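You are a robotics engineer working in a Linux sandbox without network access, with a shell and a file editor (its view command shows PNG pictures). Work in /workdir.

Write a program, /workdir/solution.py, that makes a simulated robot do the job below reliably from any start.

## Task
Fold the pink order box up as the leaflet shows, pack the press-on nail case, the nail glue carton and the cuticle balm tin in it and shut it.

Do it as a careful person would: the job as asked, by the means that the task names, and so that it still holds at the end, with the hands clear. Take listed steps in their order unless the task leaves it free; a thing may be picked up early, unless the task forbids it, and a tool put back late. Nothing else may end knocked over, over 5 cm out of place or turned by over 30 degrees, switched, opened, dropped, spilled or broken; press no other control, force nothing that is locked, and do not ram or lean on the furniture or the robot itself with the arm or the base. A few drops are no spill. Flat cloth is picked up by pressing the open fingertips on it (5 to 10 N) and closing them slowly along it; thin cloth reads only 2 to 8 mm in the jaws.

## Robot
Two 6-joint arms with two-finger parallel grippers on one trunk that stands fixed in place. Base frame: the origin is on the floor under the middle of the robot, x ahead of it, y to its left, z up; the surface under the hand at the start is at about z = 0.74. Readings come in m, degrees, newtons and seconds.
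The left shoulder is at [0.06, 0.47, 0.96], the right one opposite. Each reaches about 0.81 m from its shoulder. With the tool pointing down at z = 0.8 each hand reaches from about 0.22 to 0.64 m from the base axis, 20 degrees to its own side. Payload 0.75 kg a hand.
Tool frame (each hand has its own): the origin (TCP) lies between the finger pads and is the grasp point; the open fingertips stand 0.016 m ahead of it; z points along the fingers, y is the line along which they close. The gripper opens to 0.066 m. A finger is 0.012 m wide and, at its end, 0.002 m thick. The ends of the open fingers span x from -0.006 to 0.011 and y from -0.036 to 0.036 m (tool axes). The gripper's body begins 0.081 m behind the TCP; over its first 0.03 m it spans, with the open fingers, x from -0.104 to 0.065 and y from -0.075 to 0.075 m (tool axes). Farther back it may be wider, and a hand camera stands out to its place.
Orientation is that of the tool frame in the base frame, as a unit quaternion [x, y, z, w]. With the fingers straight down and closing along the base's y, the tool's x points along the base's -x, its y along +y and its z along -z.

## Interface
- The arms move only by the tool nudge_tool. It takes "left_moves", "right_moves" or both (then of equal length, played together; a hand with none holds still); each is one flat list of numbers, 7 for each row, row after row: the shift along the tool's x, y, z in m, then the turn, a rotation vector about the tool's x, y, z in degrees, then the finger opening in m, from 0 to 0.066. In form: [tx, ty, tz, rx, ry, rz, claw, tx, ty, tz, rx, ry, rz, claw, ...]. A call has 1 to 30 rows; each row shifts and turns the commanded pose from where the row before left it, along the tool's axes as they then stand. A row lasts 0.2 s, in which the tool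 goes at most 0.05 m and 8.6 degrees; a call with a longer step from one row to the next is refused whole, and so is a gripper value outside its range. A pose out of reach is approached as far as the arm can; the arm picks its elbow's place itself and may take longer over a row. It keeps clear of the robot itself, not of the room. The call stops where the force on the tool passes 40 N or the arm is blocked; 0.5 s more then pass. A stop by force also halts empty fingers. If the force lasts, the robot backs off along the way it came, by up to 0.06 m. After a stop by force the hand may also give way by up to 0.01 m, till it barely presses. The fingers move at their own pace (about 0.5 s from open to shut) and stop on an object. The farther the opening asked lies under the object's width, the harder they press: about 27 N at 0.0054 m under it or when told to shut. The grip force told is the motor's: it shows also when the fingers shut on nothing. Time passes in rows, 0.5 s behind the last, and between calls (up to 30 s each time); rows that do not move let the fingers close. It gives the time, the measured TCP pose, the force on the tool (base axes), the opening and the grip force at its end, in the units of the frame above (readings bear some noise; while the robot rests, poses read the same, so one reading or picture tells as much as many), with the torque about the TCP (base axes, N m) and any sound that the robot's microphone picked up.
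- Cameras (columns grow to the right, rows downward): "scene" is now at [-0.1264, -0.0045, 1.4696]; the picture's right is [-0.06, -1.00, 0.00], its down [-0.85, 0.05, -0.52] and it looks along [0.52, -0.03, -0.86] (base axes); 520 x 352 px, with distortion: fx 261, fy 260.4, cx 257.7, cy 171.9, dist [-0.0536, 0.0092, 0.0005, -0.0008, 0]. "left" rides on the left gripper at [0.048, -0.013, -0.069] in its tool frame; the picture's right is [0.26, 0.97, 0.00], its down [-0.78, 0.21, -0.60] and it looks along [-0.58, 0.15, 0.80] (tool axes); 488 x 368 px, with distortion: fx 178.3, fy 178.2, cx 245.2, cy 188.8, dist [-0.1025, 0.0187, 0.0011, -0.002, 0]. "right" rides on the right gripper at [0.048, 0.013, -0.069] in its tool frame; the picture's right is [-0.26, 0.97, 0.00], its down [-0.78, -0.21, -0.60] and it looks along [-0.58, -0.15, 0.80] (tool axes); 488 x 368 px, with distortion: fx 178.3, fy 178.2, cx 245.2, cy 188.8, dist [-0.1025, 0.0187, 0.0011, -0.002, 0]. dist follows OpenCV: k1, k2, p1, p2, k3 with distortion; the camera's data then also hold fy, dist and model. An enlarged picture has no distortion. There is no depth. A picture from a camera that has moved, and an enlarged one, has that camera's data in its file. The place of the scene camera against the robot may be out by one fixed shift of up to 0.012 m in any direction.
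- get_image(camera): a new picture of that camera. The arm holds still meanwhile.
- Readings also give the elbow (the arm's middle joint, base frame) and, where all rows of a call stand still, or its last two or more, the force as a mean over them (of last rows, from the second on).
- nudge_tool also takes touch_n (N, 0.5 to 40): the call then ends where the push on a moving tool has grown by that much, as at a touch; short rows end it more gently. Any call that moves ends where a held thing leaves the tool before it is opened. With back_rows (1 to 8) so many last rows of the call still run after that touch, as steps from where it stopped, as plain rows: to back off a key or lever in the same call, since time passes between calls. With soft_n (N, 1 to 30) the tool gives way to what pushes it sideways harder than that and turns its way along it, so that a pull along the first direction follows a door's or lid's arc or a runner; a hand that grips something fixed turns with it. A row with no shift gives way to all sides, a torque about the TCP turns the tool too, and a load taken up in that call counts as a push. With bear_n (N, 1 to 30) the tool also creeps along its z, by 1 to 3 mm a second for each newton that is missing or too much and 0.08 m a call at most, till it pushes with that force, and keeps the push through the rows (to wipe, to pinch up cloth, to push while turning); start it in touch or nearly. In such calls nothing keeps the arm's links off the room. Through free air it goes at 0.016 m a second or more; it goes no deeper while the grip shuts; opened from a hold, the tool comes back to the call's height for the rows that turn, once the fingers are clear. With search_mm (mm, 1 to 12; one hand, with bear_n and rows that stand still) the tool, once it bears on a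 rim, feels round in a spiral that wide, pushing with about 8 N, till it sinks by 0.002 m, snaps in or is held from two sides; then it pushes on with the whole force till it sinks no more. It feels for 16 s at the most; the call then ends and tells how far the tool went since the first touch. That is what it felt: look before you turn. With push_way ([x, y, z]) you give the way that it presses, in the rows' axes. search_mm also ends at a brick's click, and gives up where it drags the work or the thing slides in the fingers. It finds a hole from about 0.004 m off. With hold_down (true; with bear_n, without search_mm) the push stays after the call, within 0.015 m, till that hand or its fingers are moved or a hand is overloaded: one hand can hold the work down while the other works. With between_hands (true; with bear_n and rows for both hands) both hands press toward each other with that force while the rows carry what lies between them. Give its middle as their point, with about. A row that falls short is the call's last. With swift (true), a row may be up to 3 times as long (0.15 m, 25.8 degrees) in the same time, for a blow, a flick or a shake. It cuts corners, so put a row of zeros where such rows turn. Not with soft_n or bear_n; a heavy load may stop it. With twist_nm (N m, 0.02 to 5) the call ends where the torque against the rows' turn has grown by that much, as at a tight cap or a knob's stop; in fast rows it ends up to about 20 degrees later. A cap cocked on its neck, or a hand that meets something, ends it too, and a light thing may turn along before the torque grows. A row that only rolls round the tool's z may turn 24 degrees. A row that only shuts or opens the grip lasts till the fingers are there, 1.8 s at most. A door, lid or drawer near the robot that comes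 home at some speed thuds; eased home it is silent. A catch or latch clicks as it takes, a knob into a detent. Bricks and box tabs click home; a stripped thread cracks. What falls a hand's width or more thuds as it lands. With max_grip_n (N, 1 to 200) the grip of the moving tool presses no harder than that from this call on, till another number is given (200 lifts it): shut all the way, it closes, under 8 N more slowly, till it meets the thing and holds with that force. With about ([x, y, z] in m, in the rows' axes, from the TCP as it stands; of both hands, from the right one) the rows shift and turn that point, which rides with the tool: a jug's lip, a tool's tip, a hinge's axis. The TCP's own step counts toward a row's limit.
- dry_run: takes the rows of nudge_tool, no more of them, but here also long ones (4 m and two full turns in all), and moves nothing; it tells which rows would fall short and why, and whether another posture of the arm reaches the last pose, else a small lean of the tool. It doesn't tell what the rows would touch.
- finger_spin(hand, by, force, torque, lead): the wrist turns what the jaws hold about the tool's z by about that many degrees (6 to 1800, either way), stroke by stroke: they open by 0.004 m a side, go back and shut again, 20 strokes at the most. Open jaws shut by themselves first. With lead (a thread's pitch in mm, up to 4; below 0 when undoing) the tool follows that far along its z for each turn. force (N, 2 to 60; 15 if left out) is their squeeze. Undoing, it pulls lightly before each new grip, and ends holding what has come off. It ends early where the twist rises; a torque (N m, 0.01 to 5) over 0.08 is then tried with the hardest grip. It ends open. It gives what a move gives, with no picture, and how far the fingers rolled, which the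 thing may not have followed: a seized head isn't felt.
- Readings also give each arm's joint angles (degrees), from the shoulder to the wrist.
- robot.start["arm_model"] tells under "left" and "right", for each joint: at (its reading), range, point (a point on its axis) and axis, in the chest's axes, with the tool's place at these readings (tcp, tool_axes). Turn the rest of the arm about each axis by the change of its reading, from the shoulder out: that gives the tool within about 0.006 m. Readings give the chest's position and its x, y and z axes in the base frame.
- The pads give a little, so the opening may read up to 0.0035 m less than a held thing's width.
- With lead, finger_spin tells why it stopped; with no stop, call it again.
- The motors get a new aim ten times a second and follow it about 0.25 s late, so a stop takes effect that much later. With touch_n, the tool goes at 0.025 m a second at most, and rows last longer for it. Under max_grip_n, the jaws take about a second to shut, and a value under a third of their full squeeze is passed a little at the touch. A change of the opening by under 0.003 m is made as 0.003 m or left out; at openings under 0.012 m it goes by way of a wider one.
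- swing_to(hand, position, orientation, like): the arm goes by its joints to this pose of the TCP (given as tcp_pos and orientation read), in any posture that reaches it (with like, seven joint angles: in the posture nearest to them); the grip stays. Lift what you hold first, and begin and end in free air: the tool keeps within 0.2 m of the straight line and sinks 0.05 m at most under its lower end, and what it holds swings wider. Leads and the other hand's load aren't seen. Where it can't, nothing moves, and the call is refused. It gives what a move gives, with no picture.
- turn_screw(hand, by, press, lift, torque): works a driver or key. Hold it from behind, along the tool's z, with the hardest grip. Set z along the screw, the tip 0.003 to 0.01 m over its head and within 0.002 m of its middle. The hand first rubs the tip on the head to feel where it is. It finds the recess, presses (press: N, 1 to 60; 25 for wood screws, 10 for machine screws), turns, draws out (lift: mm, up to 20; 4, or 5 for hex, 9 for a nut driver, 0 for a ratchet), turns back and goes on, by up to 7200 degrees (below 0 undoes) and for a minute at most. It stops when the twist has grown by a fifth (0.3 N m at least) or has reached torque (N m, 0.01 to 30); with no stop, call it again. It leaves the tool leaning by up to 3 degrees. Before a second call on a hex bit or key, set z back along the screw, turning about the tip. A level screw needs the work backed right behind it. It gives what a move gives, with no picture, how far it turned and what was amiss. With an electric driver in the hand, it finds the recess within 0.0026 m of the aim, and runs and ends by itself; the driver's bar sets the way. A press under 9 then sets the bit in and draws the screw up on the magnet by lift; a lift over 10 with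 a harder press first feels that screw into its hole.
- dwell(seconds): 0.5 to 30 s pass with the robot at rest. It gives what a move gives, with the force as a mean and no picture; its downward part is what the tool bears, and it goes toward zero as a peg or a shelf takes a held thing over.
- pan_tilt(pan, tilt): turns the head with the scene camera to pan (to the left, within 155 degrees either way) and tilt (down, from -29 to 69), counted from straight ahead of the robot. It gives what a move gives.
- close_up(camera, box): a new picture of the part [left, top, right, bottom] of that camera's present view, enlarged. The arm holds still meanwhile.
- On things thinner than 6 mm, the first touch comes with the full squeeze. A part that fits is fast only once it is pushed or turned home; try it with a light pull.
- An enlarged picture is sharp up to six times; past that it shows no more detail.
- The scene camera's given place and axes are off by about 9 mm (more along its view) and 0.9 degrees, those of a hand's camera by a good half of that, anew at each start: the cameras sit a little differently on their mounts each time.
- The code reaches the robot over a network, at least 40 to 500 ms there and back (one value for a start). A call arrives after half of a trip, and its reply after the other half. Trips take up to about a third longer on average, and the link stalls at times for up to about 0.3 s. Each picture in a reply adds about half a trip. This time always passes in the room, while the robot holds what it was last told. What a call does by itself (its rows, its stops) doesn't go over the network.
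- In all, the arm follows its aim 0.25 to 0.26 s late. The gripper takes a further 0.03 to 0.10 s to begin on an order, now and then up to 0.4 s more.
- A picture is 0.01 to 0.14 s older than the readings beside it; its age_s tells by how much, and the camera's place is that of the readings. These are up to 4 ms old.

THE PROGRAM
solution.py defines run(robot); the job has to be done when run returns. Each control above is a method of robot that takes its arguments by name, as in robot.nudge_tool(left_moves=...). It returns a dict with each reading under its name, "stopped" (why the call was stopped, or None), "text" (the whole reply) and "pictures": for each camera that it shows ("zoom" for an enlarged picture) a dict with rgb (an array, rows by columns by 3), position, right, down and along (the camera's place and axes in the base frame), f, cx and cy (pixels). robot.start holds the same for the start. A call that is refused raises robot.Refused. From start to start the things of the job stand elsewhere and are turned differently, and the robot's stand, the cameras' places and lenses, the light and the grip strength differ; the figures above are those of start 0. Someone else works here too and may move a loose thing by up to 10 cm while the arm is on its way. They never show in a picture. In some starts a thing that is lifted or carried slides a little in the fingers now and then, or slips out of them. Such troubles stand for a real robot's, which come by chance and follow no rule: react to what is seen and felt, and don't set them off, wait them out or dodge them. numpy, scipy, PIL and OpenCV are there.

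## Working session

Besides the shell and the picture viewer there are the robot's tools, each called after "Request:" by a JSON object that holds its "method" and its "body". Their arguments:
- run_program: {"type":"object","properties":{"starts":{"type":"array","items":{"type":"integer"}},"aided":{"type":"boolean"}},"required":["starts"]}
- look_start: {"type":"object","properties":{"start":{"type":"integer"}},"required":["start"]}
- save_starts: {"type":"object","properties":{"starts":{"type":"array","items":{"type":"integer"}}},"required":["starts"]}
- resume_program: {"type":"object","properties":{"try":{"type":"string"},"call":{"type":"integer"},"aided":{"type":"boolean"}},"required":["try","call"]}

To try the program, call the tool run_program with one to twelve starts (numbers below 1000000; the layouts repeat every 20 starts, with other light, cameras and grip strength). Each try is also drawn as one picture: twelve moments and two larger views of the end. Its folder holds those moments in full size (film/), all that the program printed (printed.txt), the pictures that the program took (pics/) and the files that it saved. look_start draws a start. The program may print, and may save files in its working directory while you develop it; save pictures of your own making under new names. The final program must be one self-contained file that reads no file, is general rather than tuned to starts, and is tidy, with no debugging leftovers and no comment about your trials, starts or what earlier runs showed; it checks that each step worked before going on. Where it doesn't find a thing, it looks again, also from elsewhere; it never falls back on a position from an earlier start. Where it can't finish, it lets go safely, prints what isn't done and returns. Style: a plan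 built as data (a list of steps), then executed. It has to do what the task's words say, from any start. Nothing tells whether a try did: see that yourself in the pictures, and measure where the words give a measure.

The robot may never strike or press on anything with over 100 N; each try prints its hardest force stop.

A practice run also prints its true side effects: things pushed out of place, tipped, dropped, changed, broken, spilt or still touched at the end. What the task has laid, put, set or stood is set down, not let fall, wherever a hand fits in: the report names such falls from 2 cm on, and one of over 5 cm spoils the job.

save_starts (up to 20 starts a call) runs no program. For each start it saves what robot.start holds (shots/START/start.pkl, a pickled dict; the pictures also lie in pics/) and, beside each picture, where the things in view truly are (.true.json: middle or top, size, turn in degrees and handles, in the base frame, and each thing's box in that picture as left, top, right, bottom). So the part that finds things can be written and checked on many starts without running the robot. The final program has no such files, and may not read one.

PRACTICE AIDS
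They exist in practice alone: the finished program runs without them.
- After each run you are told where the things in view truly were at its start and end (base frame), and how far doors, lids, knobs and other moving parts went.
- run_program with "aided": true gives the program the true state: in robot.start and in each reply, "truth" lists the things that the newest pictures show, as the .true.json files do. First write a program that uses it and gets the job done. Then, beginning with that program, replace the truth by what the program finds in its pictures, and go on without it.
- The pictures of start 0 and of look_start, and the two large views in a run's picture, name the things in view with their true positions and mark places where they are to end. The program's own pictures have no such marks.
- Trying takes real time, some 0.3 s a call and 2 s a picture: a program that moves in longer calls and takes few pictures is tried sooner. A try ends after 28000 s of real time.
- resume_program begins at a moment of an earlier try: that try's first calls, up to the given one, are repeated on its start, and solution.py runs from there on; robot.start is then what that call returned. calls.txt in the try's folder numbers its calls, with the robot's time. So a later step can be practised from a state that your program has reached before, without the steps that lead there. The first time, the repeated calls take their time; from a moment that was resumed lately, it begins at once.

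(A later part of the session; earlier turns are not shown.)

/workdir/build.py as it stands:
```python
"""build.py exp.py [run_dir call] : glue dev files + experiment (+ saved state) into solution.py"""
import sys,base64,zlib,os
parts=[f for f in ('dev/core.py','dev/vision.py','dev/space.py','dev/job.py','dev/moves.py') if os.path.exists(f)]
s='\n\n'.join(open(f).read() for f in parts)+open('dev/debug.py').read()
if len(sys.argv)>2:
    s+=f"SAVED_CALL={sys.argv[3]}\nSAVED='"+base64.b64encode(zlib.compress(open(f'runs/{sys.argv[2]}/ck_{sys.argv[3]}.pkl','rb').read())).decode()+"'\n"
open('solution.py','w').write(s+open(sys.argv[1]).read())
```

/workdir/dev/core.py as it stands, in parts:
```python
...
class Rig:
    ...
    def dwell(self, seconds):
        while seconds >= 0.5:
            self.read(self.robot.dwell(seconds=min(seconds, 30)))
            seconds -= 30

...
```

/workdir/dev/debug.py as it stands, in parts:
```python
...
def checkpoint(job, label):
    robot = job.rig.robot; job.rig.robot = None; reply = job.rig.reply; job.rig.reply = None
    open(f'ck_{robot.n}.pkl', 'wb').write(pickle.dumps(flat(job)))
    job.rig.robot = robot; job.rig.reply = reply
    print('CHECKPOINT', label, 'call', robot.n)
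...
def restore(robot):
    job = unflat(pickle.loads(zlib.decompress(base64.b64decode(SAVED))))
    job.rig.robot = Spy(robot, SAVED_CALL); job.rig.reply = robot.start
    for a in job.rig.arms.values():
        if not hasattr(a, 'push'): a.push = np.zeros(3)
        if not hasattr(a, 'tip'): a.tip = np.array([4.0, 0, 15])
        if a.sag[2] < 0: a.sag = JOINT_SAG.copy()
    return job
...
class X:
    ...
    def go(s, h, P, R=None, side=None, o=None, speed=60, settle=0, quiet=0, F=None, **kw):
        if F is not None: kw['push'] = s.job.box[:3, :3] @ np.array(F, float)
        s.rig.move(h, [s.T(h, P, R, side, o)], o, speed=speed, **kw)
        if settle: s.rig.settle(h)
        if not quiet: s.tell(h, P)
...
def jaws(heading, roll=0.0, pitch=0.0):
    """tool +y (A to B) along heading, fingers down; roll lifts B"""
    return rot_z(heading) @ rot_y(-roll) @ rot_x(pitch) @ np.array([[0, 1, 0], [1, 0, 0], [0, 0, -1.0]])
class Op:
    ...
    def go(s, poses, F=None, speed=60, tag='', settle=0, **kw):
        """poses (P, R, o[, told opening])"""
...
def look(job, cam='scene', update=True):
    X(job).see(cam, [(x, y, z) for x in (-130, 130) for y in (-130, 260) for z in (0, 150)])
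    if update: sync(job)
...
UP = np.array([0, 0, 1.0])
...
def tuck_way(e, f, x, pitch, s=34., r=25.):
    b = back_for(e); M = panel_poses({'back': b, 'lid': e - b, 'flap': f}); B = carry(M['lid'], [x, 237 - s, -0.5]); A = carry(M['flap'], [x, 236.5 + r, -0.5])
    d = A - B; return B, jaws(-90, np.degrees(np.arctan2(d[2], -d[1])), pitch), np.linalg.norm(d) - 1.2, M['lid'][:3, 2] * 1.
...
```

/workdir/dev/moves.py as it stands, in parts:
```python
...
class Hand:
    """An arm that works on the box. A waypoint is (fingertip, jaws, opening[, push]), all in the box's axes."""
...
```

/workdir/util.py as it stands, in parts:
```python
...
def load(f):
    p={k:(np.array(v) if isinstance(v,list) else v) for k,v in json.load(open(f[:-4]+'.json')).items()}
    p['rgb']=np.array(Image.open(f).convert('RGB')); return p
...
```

```bash
cd /workdir && cat > e.py <<'E'
def run(robot):
    job=restore(robot); h,g='right','left'; x=0.; p=0; hand=Hand(job,h,0,g); a=job.rig.arms[g]
    def run(ws, tag, speed=30):
        hand.go(ws, speed=speed, rest=2); print(tag, 'err', (hand.tip - ws[-1][0]).round(1), 'gap', hand.arm.gap, job.rig.reply[h + '_grasp_force']); look(job, 'scene', False)
    def W(e,f,F=None):
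        w=tuck_way(e,f,x,p,50,27); F=2.5*max(0,f-58)/27*0.8 if F is None else F
        return w[0],w[1],min(66,w[2]),np.array([0,F,0.])
    run([W(149,58),W(151,66),W(152,75)],'d')
    run([W(153,85),W(154,95),W(155,105)],'e')
    run([W(157,110),W(159,112)],'f')
    run([W(161,112),W(163,112)],'in')
    checkpoint(job,'in')
    assert job.rig.robot.truth['pink order box lid flap']['now']>88
    B=lambda e: W(e,112)[0]
    w=W(163,112)
    run([(B(164),w[1],w[2]+6,-1*UP),(B(166),jaws(-90,-8,p),60,-1*UP)],'open')
    run([(B(e),jaws(-90,r,p),o,-F*UP) for e,r,o,F in ((168,0,60,1),(170,5,60,1),(173,10,60,2),(176,10,60,2),(180,10,60,3))],'down')
    w=(B(180),jaws(-90,10,p),60.)
    run([(*w,-8*UP)],'press'); checkpoint(job,'pressed'); hand.go([w]); run([(w[0]+40*UP,*w[1:])],'off'); job.rig.dwell(60); look(job)
E
python3 build.py e.py 066_start5 561
```

```text
(no output)
```

Request:
{"method": "resume_program", "body": {"try": "066_start5", "call": 561, "aided": true}}

```text
start 5: the program ran to its end; ended at 1371 s after 20 calls; force stops 0; side effects: order box front is still touched; order box roll is still touched; picture: runs/068_start5/film.png
truly, at the start (base frame, m): pink order box middle [0.327, -0.139, 0.741], turned -146.0 degrees; press-on nail case middle [0.509, -0.004, 0.756], turned -132.0 degrees; pink order box inside top [0.328, -0.14, 0.743], turned -146.0 degrees; nail glue carton middle [0.45, 0.05, 0.756], turned -132.0 degrees; cuticle balm tin middle [0.394, 0.1, 0.756], turned -132.0 degrees; pink order box left front ear middle [0.362, -0.003, 0.741], turned to -0.0 degrees (shut 90.0, open 0.0); order board middle [0.45, 0.05, 0.744], turned -132.0 degrees; pink order box back wall middle [0.378, -0.214, 0.741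], turned to -0.0 degrees (shut 90.0, open 0.0); pink order box right side middle [0.24, -0.198, 0.741], turned to -0.0 degrees (shut 90.0, open 0.0); pink order box front wall middle [0.276, -0.064, 0.741], turned to -0.0 degrees (shut 90.0, open 0.0); pink order box inner wall middle [0.246, -0.02, 0.741], turned to 0.0 degrees (shut 90.0, open 0.0); pink order box left side middle [0.414, -0.08, 0.741], turned to -0.0 degrees (shut 90.0, open 0.0); pink order box wall top middle [0.261, -0.042, 0.741], turned to -0.0 degrees (shut 90.0, open 0.0); pink order box right back ear middle [0.29, -0.272, 0.741], turned to 0.0 degrees (shut 90.0, open 0.0); pink order box right front ear middle [0.188, -0.121, 0.741], turned to -0.0 degrees (shut 90.0, open 0.0); pink order box left back ear middle [0.464, -0.154, 0.741], turned to 0.0 degrees (shut 90.0, open 0.0)
truly, at the end (base frame, m): pink order box middle [0.323, -0.111, 0.741], turned -159.0 degrees; press-on nail case middle [0.509, -0.004, 0.756], turned -132.0 degrees; pink order box inside top [0.324, -0.113, 0.743], turned -159.0 degrees; nail glue carton middle [0.45, 0.05, 0.756], turned -132.0 degrees; cuticle balm tin middle [0.394, 0.1, 0.756], turned -132.0 degrees; pink order box wall top middle [0.3, -0.053, 0.789], turned to 81.6 degrees (shut 90.0, open 0.0); pink order box front wall middle [0.299, -0.049, 0.765], turned to 90.5 degrees (shut 90.0, open 0.0); pink order box inner wall middle [0.302, -0.056, 0.766], turned to 97.4 degrees (shut 90.0, open 0.0); pink order box lid flap middle [0.303, -0.06, 0.763], turned to 84.4 degrees (shut 90.0, open 0.0); pink order box lid middle [0.326, -0.118, 0.785], turned to 95.3 degrees (shut 90.0, open 0.0); pink order box left side middle [0.399,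 -0.082, 0.765], turned to 89.7 degrees (shut 90.0, open 0.0); pink order box left lid wing middle [0.397, -0.088, 0.768], turned to 88.8 degrees (shut 90.0, open 0.0); pink order box right lid wing middle [0.253, -0.144, 0.768], turned to 88.0 degrees (shut 90.0, open 0.0); pink order box right side middle [0.247, -0.141, 0.765], turned to 90.3 degrees (shut 90.0, open 0.0); pink order box back wall middle [0.348, -0.174, 0.765], turned to 87.5 degrees (shut 90.0, open 0.0); pink order box right back ear middle [0.295, -0.19, 0.765], turned to 89.4 degrees (shut 90.0, open 0.0)
truly, parts that move: pink order box left front ear turns from 90 (shut) to 0 (open) degrees: -0 at the start, -0 to -0 on the way, -0 at the end; pink order box back wall turns from 90 (shut) to 0 (open) degrees: -0 at the start, -0 to 88.4 on the way, 87.5 at the end; pink order box right side turns from 90 (shut) to 0 (open) degrees: -0 at the start, -0 to 90.3 on the way, 90.3 at the end; pink order box front wall turns from 90 (shut) to 0 (open) degrees: -0 at the start, -0 to 90.5 on the way, 90.5 at the end; pink order box inner wall turns from 90 (shut) to 0 (open) degrees: 0 at the start, 0 to 97.4 on the way, 97.4 at the end; pink order box left side turns from 90 (shut) to 0 (open) degrees: -0 at the start, -0 to 89.7 on the way, 89.7 at the end; pink order box wall top turns from 90 (shut) to 0 (open) degrees: -0 at the start, -0 to 81.6 on the way, 81.6 at the end; pink order box right back ear turns from 90 (shut) to 0 (open) degrees: 0 at the start, 0 to 89.4 on the way, 89.4 at the end
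d err [-0.6 -2.  10.8] gap 65.8 0.1
   SEE 563 scene box [0.323, -0.11, 0.741] -159.0 tilt 0; lid flap 55.4; wall top 81.6; front wall 89.4; inner wall 97.4; lid 65.5; left lid wing 88.8; left side 88.8; right lid wing 88.3; right side 90.3; back wall 82.7
e err [-1.6  3.4  0. ] gap 52.400000000000006 1.3
   SEE 565 scene lid flap 98.8; lid 72.6; back wall 84.6
f err [-1.4  3.3 -0.3] gap 49.0 1.3
   SEE 567 scene lid flap 108.3; lid 75.9; back wall 85.2
in err [-1.6  3.7 -0.3] gap 49.0 1.4
   SEE 569 scene lid flap 109.9; lid 79.3; back wall 85.8
CHECKPOINT in call 569
open err [-1.2  4.7 -3.7] gap 60.5 1.1
   SEE 571 scene lid flap 94.1; front wall 90.5; lid 82.0; back wall 86.9
down err [ 0.1  1.9 -2.3] gap 60.0 0.3
   SEE 573 scene lid flap 86.4; lid 93.6; left side 89.5; back wall 88.4
press err [ 0.5  2.1 -4. ] gap 59.8 0.1
   SEE 575 scene lid flap 85.0; lid 94.9
CHECKPOINT pressed call 575
off err [ 1.4  0.3 -4.3] gap 60.0 0.1
   SEE 578 scene lid flap 84.3; back wall 87.5
   SEE 581 scene box [0.323, -0.111, 0.741] -159.0 tilt 0
   moved [-1.2  2.9] -1.2 now [ 316.7 -110.7 -159.1]
```

```bash
cd /workdir && cat mont.py tops.py; python3 mont.py v/m.png 4 $(for i in 0 1 2 3 4 6 7 8 9 10 11 12 13 14 15 16 17 18 19 5; do echo shots/$i/pics/000_scene.png; done); python3 - <<'E'
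import json
for n in range(20):
    T={t['name']:t for t in json.load(open(f'/workdir/shots/{n}/pics/000_scene.true.json'))['things']}
    print(n,' | '.join(f"{k[:12]} {[round(c*1000) for c in t['centre'][:2]]} {t.get('yaw')}" for k,t in T.items() if not k.startswith('pink order box ') and k not in('nail glue carton',)))
E
```

```text
import sys
from PIL import Image, ImageDraw
out=sys.argv[1]; cols=int(sys.argv[2]); fs=sys.argv[3:]
ims=[Image.open(f).convert('RGB') for f in fs]
w=max(i.size[0] for i in ims); h=max(i.size[1] for i in ims)
rows=(len(ims)+cols-1)//cols
im=Image.new('RGB',(cols*w,rows*h))
for k,(i,f) in enumerate(zip(ims,fs)):
    im.paste(i,((k%cols)*w,(k//cols)*h)); ImageDraw.Draw(im).text(((k%cols)*w+3,(k//cols)*h+3),f.split('/')[-1][:-4],fill=(255,255,0))
im.save(out)
import sys,pickle,json
exec(open('dev/core.py').read()); exec(open('dev/vision.py').read())
ims=[]
for s in map(int,sys.argv[1:]):
    d=pickle.load(open(f'shots/{s}/start.pkl','rb')); p=Picture(d['pictures']['scene'])
    k=3.0; xs=np.arange(950,50,-k); ys=np.arange(600,-900,-k)
    v=p.top_view(xs,ys,743).astype(np.uint8).copy()
    P=lambda x,y:(int((600-y)/k),int((950-x)/k))
    for sy,c in ((470,(0,0,255)),(-470,(255,0,0))):
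        for r in (597,700): cv2.circle(v,P(60,sy),int(r/k),c,1)
    cv2.line(v,P(190,500),P(190,-750),(255,255,0),1)
    t=json.load(open(f'shots/{s}/pics/000_scene.true.json'))['things']
    for o in t:
        if o['name']=='pink order box':
            B=on_table(o['centre'][0]*1000,o['centre'][1]*1000,o['yaw'])
            for pn in PANELS.values():
                c=carry(B,[(x,y,0) for x,y in pn[3]]); cv2.polylines(v,[np.array([P(*q[:2]) for q in c])],True,(160,0,160),1)
            cv2.putText(v,f"{s} {o['centre'][:2]} {o['yaw']}",(3,14),0,0.45,(255,255,0),1)
    ims.append(v)
while len(ims)%3: ims.append(ims[0]*0)
cv2.imwrite('v/a.png',np.vstack([np.hstack(ims[i:i+3]) for i in range(0,len(ims),3)])[...,::-1])
0 pink order b [342, -198] -127.0 | press-on nai [564, -64] -140.0 | cuticle balm [464, 55] -140.0 | order board [513, -3] -140.0
1 pink order b [309, -133] -152.0 | press-on nai [516, 0] -134.0 | cuticle balm [405, 108] -134.0 | order board [459, 56] -134.0
2 pink order b [328, -141] -164.0 | press-on nai [521, 9] -131.0 | cuticle balm [405, 111] -131.0
3 pink order b [327, -123] -140.0 | press-on nai [534, -33] -142.0 | cuticle balm [440, 90] -142.0
4 pink order b [331, -143] -154.0 | press-on nai [525, -12] -140.0 | cuticle balm [427, 107] -140.0
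5 pink order b [327, -139] -146.0 | press-on nai [509, -4] -132.0 | cuticle balm [394, 100] -132.0 | order board [450, 50] -132.0
6 pink order b [316, -151] -138.0 | press-on nai [505, 5] -137.0 | cuticle balm [400, 119] -137.0
7 pink order b [302, -144] -128.0 | press-on nai [526, -34] -129.0 | cuticle balm [406, 64] -129.0 | order box le [600, -425] -132.0
8 pink order b [333, -131] -126.0 | press-on nai [542, -33] -145.0 | cuticle balm [452, 93] -145.0 | order board [496, 32] -145.0
9 pink order b [310, -149] -139.0 | press-on nai [494, -6] -141.0 | cuticle balm [396, 114] -141.0 | order board [443, 56] -141.0
10 pink order b [293, -144] -120.0 | press-on nai [500, -19] -140.0 | cuticle balm [400, 99] -140.0 | order board [449, 42] -140.0
11 pink order b [386, -123] -130.0 | press-on nai [590, -30] -141.0 | cuticle balm [492, 90] -141.0 | order board [540, 32] -141.0
12 pink order b [305, -146] -146.0 | press-on nai [525, -31] -139.0 | cuticle balm [423, 86] -139.0
13 pink order b [325, -153] -168.0 | press-on nai [505, -2] -143.0 | cuticle balm [413, 122] -143.0 | order board [458, 62] -143.0
14 pink order b [326, -141] -127.0 | press-on nai [519, 2] -127.0 | cuticle balm [395, 94] -127.0
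15 pink order b [325, -121] -137.0 | press-on nai [537, -26] -131.0 | cuticle balm [419, 75] -131.0 | order board [476, 26] -131.0
16 pink order b [344, -135] -140.0 | press-on nai [496, -8] -136.0 | cuticle balm [388, 103] -136.0
17 pink order b [309, -151] -125.0 | press-on nai [545, -31] -133.0 | cuticle balm [431, 75] -133.0
18 pink order b [308, -204] -133.0 | press-on nai [547, -86] -122.0 | cuticle balm [416, -3] -122.0 | order box le [576, -498] -139.0
19 pink order b [359, 96] -107.0 | press-on nai [453, 309] -89.0 | cuticle balm [298, 307] -89.0 | order board [373, 308] -89.0
```

View /workdir/v/m.png

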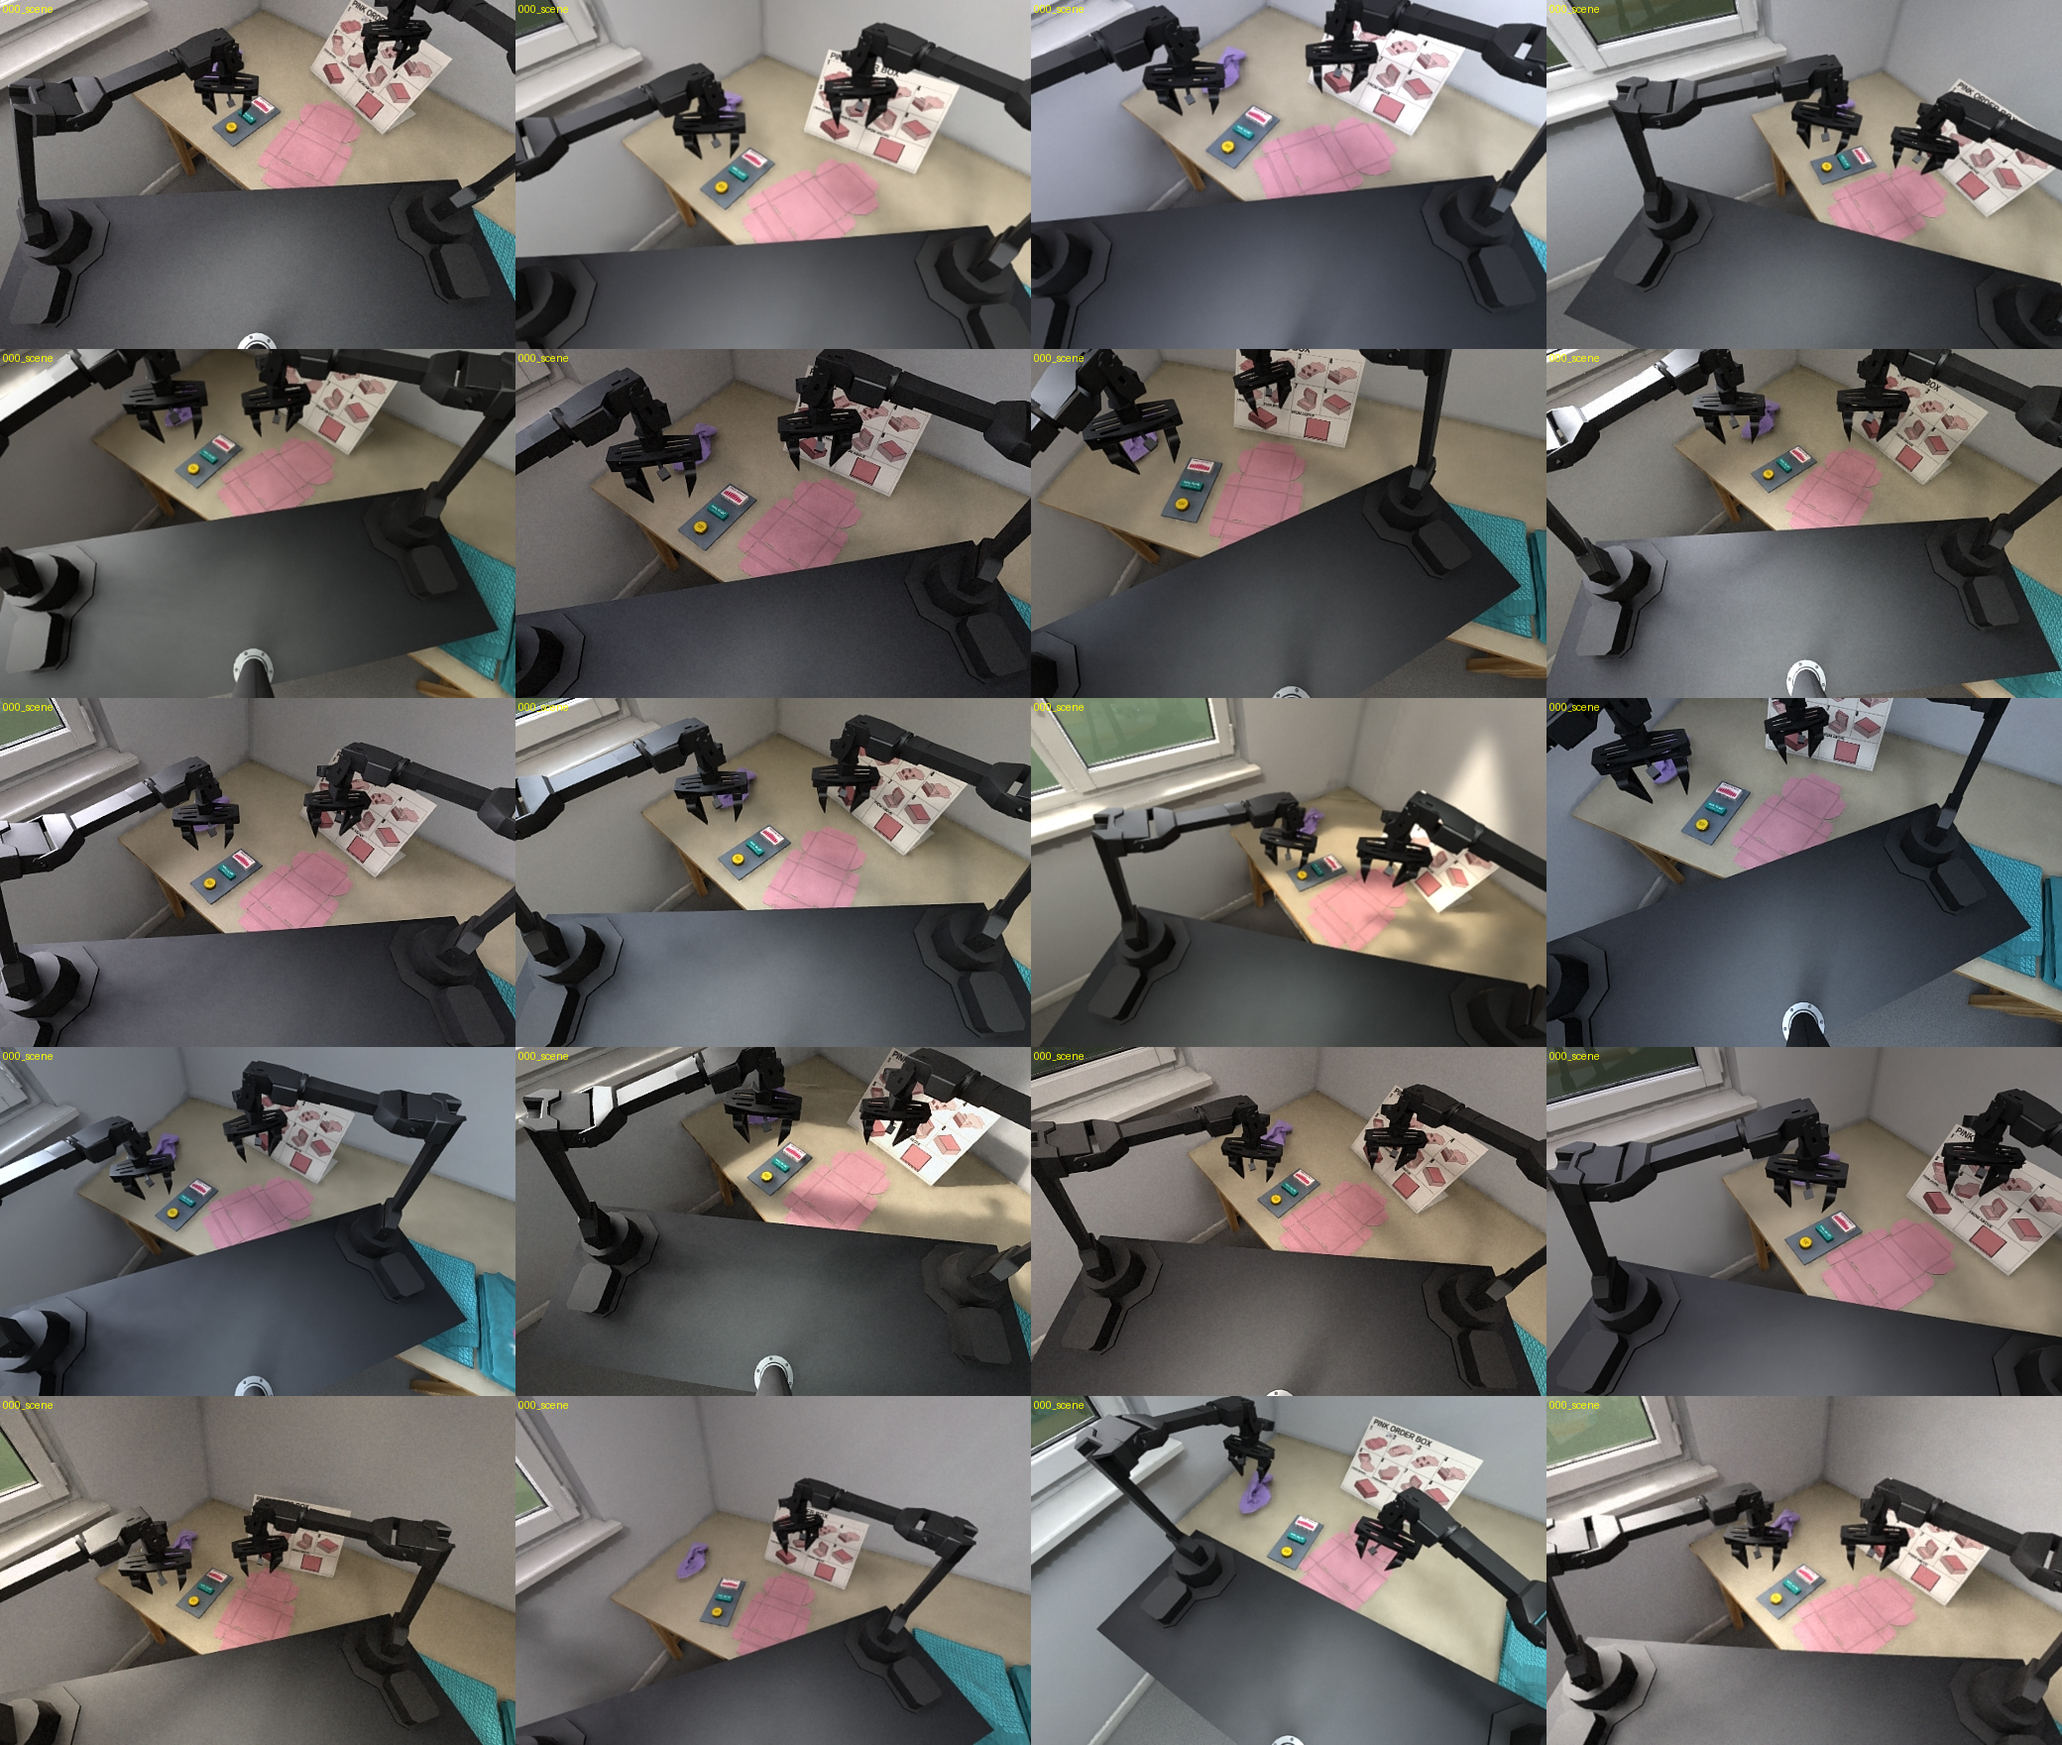

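```bash
cd /workdir && for r in 039 040; do echo "=== $r"; awk '/^def run\(robot\)/{p=1} p' runs/${r}_start5/solution.py | cut -c1-230; cut -c1-210 runs/${r}_start5/printed.txt | grep -v "^  hold err\|   moved\|^down\|^  down" | head -75; done
```

```text
=== 039
def run(robot):
    job=restore(robot); away(job,'right'); unhold(job,'left'); away(job,'left'); look(job)
    fold_panel(job,'right','right side',(81.5,35),0,47.2,6,150,30,[(x,y) for x in (-20,10) for y in (-50,-35)])
    fold_panel(job,'right','left side',(-81.5,35),180,47.2,6,150,30,[(x,y) for x in (-10,20,45) for y in (-50,-35)])
    checkpoint(job,'sides')
   SEE 198 scene box [0.337, -0.148, 0.742] -127.0 tilt 0; right back ear -1.0; right side 83.0; right front ear -1.0; left back ear -1.2; left side 76.6
   work (0, 0) [13. 51.]
   hold ((-20, -50), 60, 25, 240) slack,other,walls,plate,low [16. 29. 31. 32. 51.]
  swept err [-5.3  0.9  2. ] rot [0.3 1.1 0.2] F [ 7. -1. 13.] gap 36.1
   SEE 210 right box [0.337, -0.149, 0.741] -127.0 tilt 0; right back ear -49.1; right side 152.3; right front ear -49.1; left front ear -1.2
   SEE 212 right box [0.337, -0.149, 0.741] -126.0 tilt 0; right back ear -60.4; right side 155.1; right front ear -60.4
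   SEE 221 scene box [0.338, -0.151, 0.742] -126.0 tilt 0; right back ear -33.6; right side 92.6; right front ear -33.6
   work (0, 1) [ 17. 143.]
   hold ((-10, -35), 100, 38, 300) slack,other,walls,plate,low [ 9. 20.  8. 15. 28.]
  swept err [0.3 0.1 2.3] rot [ 0.4 -0.4 -0.1] F [-17.   2.   7.] gap 37.7
   SEE 233 right box [0.337, -0.152, 0.741] -127.0 tilt 0; left back ear -22.5; left side 144.6; left front ear -22.6
   SEE 235 right box [0.336, -0.154, 0.741] -128.0 tilt 0; left back ear -27.9; left side 146.6; left front ear -27.9
   SEE 244 scene box [0.336, -0.155, 0.742] -128.0 tilt 0; left back ear -13.4; left side 87.5
CHECKPOINT sides call 244
=== 040
def run(robot):
    job=restore(robot); job.angles['left front ear']=-13.4
    carry_box(job,'right',-1,[(328,-165,-145),(345,-163,-172)]); away(job,'right'); look(job)
    twist_ear(job,'right',1,1,[(x,y) for x in (-50,0) for y in (-150,-100,-40)],156)
    twist_ear(job,'right',-1,1,[(x,y) for x in (50,0) for y in (-150,-100,-40)],156)
    twist_ear(job,'right',1,-1,[(x,y) for x in (-50,-25) for y in (-150,-135)],156)
    twist_ear(job,'right',-1,-1,[(x,y) for x in (50,25) for y in (-150,-135)],156)
    carry_box(job,'right',-1,[(325,-135,-165),(310,-112,-158)]); away(job,'right'); look(job)
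    checkpoint(job,'ears'); print(job.angles)
    front(job)
   pick (0, 0) [ 24. 129.  90.]
  pinch [-82.8   0.4  22.2] err [-1.7  0.6 -0.8] F [-3. -1.  6.] gap 1.8
   SEE 258 scene box [0.352, -0.163, 0.742] -171.0 tilt 0; right back ear -33.6; left back ear -13.4; right side 92.3; left side 86.0; right front ear -33.9
right back ear [[   5.   24.]
 [-105.   23.]]
   hold ((0, -150), 0, 0, 120) slack,other,walls,plate,low [14. 41. 60. 66. 86.]
  top err [-2.3  2.2 -0.6] rot [ 0.4 -0.  -0.4] F [-5. -3.  0.] gap 1.8
   SEE 280 scene box [0.353, -0.164, 0.742] -172.0 tilt 0; right back ear 90.0; right side 87.7
left back ear [[  31.  159.]
 [-102.  106.]]
   hold ((0, -150), 0, 0, 120) slack,other,walls,plate,low [13. 56. 60. 67. 86.]
  top err [-1.9  2.6  0.4] rot [ 0.2 -0.2 -0. ] F [8. 4. 3.] gap 1.8
   SEE 303 scene box [0.353, -0.166, 0.742] -172.0 tilt 0; left back ear 90.3
right front ear [[-97.   7.]
 [ 27.  -0.]]
   hold ((-50, -150), 60, 25, 210) slack,other,walls,plate,low [ 15.  28.  36. 146.  55.]
  top err [-2.2  2.3 -0.9] rot [ 0.3 -0.   0.4] F [-6. -4. -2.] gap 1.8
   SEE 327 scene box [0.354, -0.167, 0.742] -172.0 tilt 0; right side 86.8; right front ear 90.6
left front ear [[-103.   91.]
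 [  14.  144.]]
   hold ((50, -150), 80, 32, 180) slack,other,walls,plate,low [ 9. 29. 82. 23. 34.]
  top err [-1.   3.6 -0.8] rot [ 0.6 -0.1 -0.5] F [7. 6. 1.] gap 1.8
   SEE 347 scene box [0.357, -0.169, 0.742] -171.0 tilt 0; left front ear 88.7
   pick (0, 1) [ 25. 169.  90.]
  pinch [-82.3  -1.3  23.5] err [-0.9 -1.3  0.4] F [-5. -2.  5.] gap 1.8
   SEE 364 scene box [0.317, -0.113, 0.742] -158.0 tilt 0
CHECKPOINT ears call 364
{'front': -0.2, 'top': -0.0, 'inner': -0.0, 'back': -0.1, 'lid': 0.2, 'flap': 0.0, 'left side': 86.2, 'left front ear': 88.7, 'left back ear': 90.2, 'left wing': 0.1, 'right side': 86.8, 'right front ear': 90.6
   work (-8, 1) [ 6. 19.]
   hold ((0, 35), 280, 38, 330) slack,other,walls,plate,low [ 8. 14.  6. 75. 28.]
  edge err [0.1 0.9 0.1] rot [ 0.1  0.2 -0. ] F [  1. -16.   4.] gap 59.8
  lifted err [-0.1 -1.4 -4.3] rot [-0.   0.1  0.2] F [  1. -17.   2.] gap 59.8
   SEE 382 left box [0.319, -0.112, 0.741] -158.0 tilt 0; inner wall 18.7; wall top 19.7
   SEE 384 left front wall 0.6; inner wall 5.7; wall top 6.2
  c1 err [-1.4 -1.  -0.6] rot [ 0.1  0.2 -0. ] F [  1. -16.   2.] gap 66.0
   SEE 388 left box [0.321, -0.113, 0.741] -157.0 tilt 0; front wall 23.5; inner wall 27.2; wall top 47.6
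  c2 err [-1.9 -1.5 -1.6] rot [-0.2  0.1  0.1] F [  2. -19.   2.] gap 66.0
   SEE 390 left front wall 18.8; inner wall 23.9; wall top 91.6
   SEE 395 left front wall 8.3; inner wall 11.6; wall top 55.0
CHECKPOINT curled call 396
  s1 err [-1.3 -4.2 -7.6] rot [-1.3 -0.4  0.4] F [-1. -3. -2.] gap 66.0
   SEE 398 left box [0.322, -0.113, 0.741] -157.0 tilt 0; front wall 30.3
  s2 err [-2.5  3.8 -0.9] rot [ 0.6 -0.1  0.6] F [-1.  1. -2.] gap 66.0
   SEE 400 left right front ear 92.6; front wall 90.6; left front ear 92.9
CHECKPOINT front up call 400
  r1 err [-2.4  4.2 -0.6] rot [0.5 0.1 0.6] F [-2.  6. -6.] gap 44.2
   SEE 402 left right front ear 95.7; left front ear 94.8; wall top 56.6
  r2 err [-2.5  3.8  4.4] rot [ 0.9 -0.2  0.3] F [  1. -20.  10.] gap 41.9
   SEE 404 left right front ear 100.5; left front ear 99.2; inner wall 12.7; wall top 66.9
  r4 err [-1.9  2.5 -3.9] rot [0.6 0.2 0. ] F [  0. -13.   5.] gap 35.0
   SEE 406 left right side 89.6; left side 89.6; right front ear 92.0; front wall 89.6; left front ear 92.0; inner wall 37.9; wall top 92.6
   # 407 ['stopped in row 4 (left hand): the held thing left the tool; the commanded pose is now the measured one']
  r6 err [0. 0. 0.] rot [0. 0. 0.] F [-2. 14.  1.] gap 25.1
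   SEE 408 left box [0.322, -0.112, 0.741] -157.0 tilt 0; right side 90.3; left side 90.3; front wall 90.5; inner wall 53.6; wall top 97.5
  r8 err [-1.2  4.2  6.2] rot [ 1.  -0.1 -0.4] F [-2. 17. -2.] gap 19.1
   SEE 410 left box [0.32, -0.109, 0.742] -157.0 tilt 0; right front ear 89.5; front wall 88.7; left front ear 89.5; inner wall 62.9; wall top 96.1
19.099999999999998
   SEE 412 left inner wall 64.1; wall top 95.2
   SEE 414 left box [0.32, -0.109, 0.741] -157.0 tilt 0; inner wall 57.4
CHECKPOINT rolled call 414
```

```bash
cd /workdir && for r in 043 044 045; do echo "=== $r"; grep -o "SAVED_CALL=[0-9]*" runs/${r}_start5/solution.py; awk '/^def run\(robot\)/{p=1} p' runs/${r}_start5/solution.py | cut -c1-260; cut -c1-200 runs/${r}_start5/printed.txt | head -45; done
```

```text
=== 043
SAVED_CALL=400
def run(robot):
    job=restore(robot); h='left'; p,f=-8,1; rig=job.rig
    def W(rows): return [(np.array([0,r[0],r[1]]),jaws(90,r[2],p),r[3],np.array([0,*(r[4:] or (0,0))],float)) for r in rows]
    roll=[(-68.1,z,r,o,f,g) for z,r,o,f,g in ((39,36,47,8,-1),(29,30,47,8,-4),(26,19,45,7,-5),(24,8,42,5,-5),(20,2,36,3,-4),(14.5,0,28,2,-3),(11.5,0,19,0,-2),(10.5,0,9,0,0),(10.5,0,0,0,0))]
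    go(job,h,f,W(roll[:1]),rest=2)
    go(job,h,f,W(roll[1:6]),tag='r',speed=30,rest=1); print(tip_now(job,h,f)); peek(job,h)
    go(job,h,f,W(roll[6:]),tag='r',speed=30,rest=4); print(tip_now(job,h,f)); peek(job,h)
    checkpoint(job,'squeezed')
    if rig.arms[h].gap>12: return
    go(job,h,f,W([(-63.2,10,0,0,0,-10)]),tag='down',speed=30,rest=3); print(tip_now(job,h,f)); peek(job,h)
    go(job,h,f,W([(-63.2,9,0,0,0,-18)]),tag='down',speed=30,rest=3); print(tip_now(job,h,f)); peek(job,h)
    go(job,h,f,W([(-63.2,10,0,0,0,0)]),tag='down',speed=30,rest=3); print(tip_now(job,h,f)); peek(job,h)
    rig.grip(h,20); peek(job,h)
    checkpoint(job,'pinched')
   # 402 ['stopped in row 11 (left hand): the held thing left the tool; the commanded pose is now the measured one']
  r err [-1.6  2.   1.9] rot [0.5 0.  0.3] F [ -0. -11.  -0.] gap 27.8
[ -1.51 -65.83  16.26]
   SEE 404 left box [0.322, -0.111, 0.741] -157.0 tilt 0; inner wall 53.2; front wall 89.5; wall top 96.8; right front ear 89.6; left front ear 89.6; right back ear 89.9; left back ear 90.2; right sid
  r err [-1.1  6.7  7. ] rot [ 1.8 -0.2 -0.1] F [ 0. 13. -1.] gap 17.0
[ -1.07 -69.43  17.24]
   SEE 406 left box [0.32, -0.108, 0.741] -157.0 tilt 0; inner wall 82.1; front wall 88.6; wall top 83.2
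CHECKPOINT squeezed call 406
=== 044
SAVED_CALL=406
def run(robot):
    job=restore(robot); h='left'; p,f=-8,1; rig=job.rig
    def W(rows): return [(np.array([0,r[0],r[1]]),jaws(90,r[2],p),r[3],np.array([0,*(r[4:] or (0,0))],float)) for r in rows]
    def st(): print('    tip',tip_now(job,h,f)); peek(job,h)
    go(job,h,f,W([(-70,11,0,24,2,-3)]),rest=4,tag='open'); st()
    go(job,h,f,W([(-70,11,0,0,0,0)]),rest=5,tag='shut'); st()
    if rig.arms[h].gap>12:
        go(job,h,f,W([(-70,8,0,24,2,-3)]),rest=4,tag='open'); st()
        go(job,h,f,W([(-70,8,0,0,0,0)]),rest=5,tag='shut'); st()
    checkpoint(job,'shut')
    go(job,h,f,W([(-64,10,0,0,0,-10)]),tag='down',speed=30,rest=3); st()
    go(job,h,f,W([(-64,9,0,0,0,-18)]),tag='down',speed=30,rest=3); st()
    go(job,h,f,W([(-64,10,0,0,0,0)]),tag='down',speed=30,rest=3); st()
    rig.grip(h,16); peek(job,h)
    checkpoint(job,'pinched')
  open err [-1.   1.4  6.2] rot [0.4 0.  0.1] F [  0. -22.   8.] gap 25.5
    tip [ -1.01 -69.24  17.07]
   SEE 408 left box [0.32, -0.108, 0.741] -157.0 tilt 0; inner wall 68.9; front wall 90.5; wall top 84.5; left front ear 90.0; right back ear 89.9; left back ear 90.2; right side 90.3; left side 90.1
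  shut err [-0.5  5.5  6.8] rot [ 1.5 -0.2  0. ] F [-1. 15. -0.] gap 11.7
    tip [ -0.45 -69.98  17.65]
   SEE 410 left box [0.319, -0.108, 0.741] -157.0 tilt 0; inner wall 104.7; front wall 89.5; wall top 70.1; left side 88.9
CHECKPOINT shut call 410
  down err [-0.7 -1.3  7.4] rot [-0.3 -0.1  0.6] F [  1. -22.  21.] gap 8.3
    tip [ -0.65 -69.51  17.38]
   SEE 412 left inner wall 105.6; front wall 90.5; wall top 74.6
   # 413 ['stopped in row 6 (left hand): the force on the tool passed its limit at 40 N (the readings are from after the stop); the commanded pose is now the measured one']
  down err [0. 0. 0.] rot [0. 0. 0.] F [-1.  9.  3.] gap 8.3
    tip [ -0.51 -69.75  17.4 ]
   SEE 414 left inner wall 104.9; wall top 75.5
  down err [-1.1  0.3  7.4] rot [ 0.2 -0.1  0.6] F [ -0. -11.   4.] gap 8.3
    tip [ -1.   -67.75  17.42]
   SEE 416 left box [0.32, -0.109, 0.741] -157.0 tilt 0; front wall 89.9
   SEE 418 left box [0.321, -0.11, 0.741] -157.0 tilt 0; inner wall 101.2; wall top 77.8
CHECKPOINT pinched call 418
=== 045
SAVED_CALL=418
def run(robot):
    job=restore(robot); h='left'; p,f=-8,1; rig=job.rig
    def W(rows): return [(np.array([0,r[0],r[1]]),jaws(90,r[2],p),r[3],np.array([0,*(r[4:] or (0,0))],float)) for r in rows]
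    def st(): print('    tip',tip_now(job,h,f)); peek(job,h)
    go(job,h,f,W([(-76,17,0,26,0,0)]),rest=4,tag='open'); st()
    if job.angles['inner']+job.angles['top']<170: return
    go(job,h,f,W([(-76,70,0,26,0,0)]),tag='up'); rig.grip(h,0); rig.anchor(h)
    go(job,h,f,W([(-63.8,58,0,0,0,0)]),settle=1); st()
    for F in (5,10,15,20):
        go(job,h,f,W([(-63.8,50,0,0,0,-F)]),tag='down',speed=30,rest=3); print(rig.reply['text'][-300:] if F==15 else '', rig.reply.keys() if F==15 else ''); st()
    go(job,h,f,W([(-63.8,50,0,0,0,0),(-63.8,90,0,0,0,0)])); st()
    unhold(job,'right'); away(job,'left'); away(job,'right'); look(job)
    checkpoint(job,'locked')
  open err [0.3 3.3 4.9] rot [ 0.9  0.3 -0.3] F [-1.  0. -5.] gap 26.2
    tip [  0.17 -72.51  21.68]
   SEE 420 left box [0.321, -0.109, 0.741] -157.0 tilt 0; inner wall 100.9; wall top 78.1; front wall 89.5; right back ear 89.9; left back ear 90.2; right side 90.3; left side 88.6
  up err [0.7 2.9 4.3] rot [ 0.9  0.2 -0.5] F [-0.  1. -4.] gap 26.2
    tip [  0.68 -61.17  59.83]
   SEE 429 left inner wall 99.7; wall top 79.3
   # 430 ['heard: click, click']
  down err [-0.2 -0.5  1.1] rot [-0.1 -0.  -0. ] F [0. 3. 8.] gap 0.0
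 
    tip [ -0.15 -64.28  51.15]
   SEE 431 left inner wall 98.2; wall top 80.8
  down err [-0.3 -0.5  1.1] rot [ 0.1 -0.3 -0.1] F [  1. -10.  12.] gap 0.0
 
    tip [ -0.21 -64.26  51.08]
   SEE 433 left 
  down err [-0.4 -0.1  1. ] rot [ 0.3 -0.3 -0.1] F [-0. 10. 19.] gap 0.0
109.4, 54.5, 45.5, -162.6]
right_elbow: [0.2471, -0.344, 1.167]
left joints allow a turn about the tool's z of: [260.0, -80.0]
chest position: [-0.0001, -0.0, 0.96]
chest axes: [[1.0, 0.0, 0.0002], [0.0, 1.0, 0.0], [-0.0002, 0.0, 1.0]]
head pan, tilt: [0.1, 56.0]
stops so far: 1, the hardest at 40 N dict_keys(['stopped', 'text', 'time_s', 'left_tcp_pos', 'left_orientation', 'left_force', 'left_mean force', 'left_moment', 'left_opening', 'left_grasp_force', 'le
    tip [ -0.29 -63.85  50.97]
   SEE 435 left 
  down err [-0.4 -0.5  1. ] rot [ 0.1 -0.3  0. ] F [ 1. -9. 22.] gap 0.0
 
    tip [ -0.34 -64.32  50.97]
   SEE 437 left box [0.321, -0.109, 0.742] -157.0 tilt 0; inner wall 97.6; wall top 81.4
    tip [ -0.88 -64.52  87.28]
   SEE 439 left box [0.321, -0.109, 0.741] -157.0 tilt 0
   SEE 447 scene box [0.321, -0.109, 0.742] -157.0 tilt 0
   moved [-5.4 -2.2] 1.2 now [ 314.4 -108.6 -157.1]
CHECKPOINT locked call 447
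```

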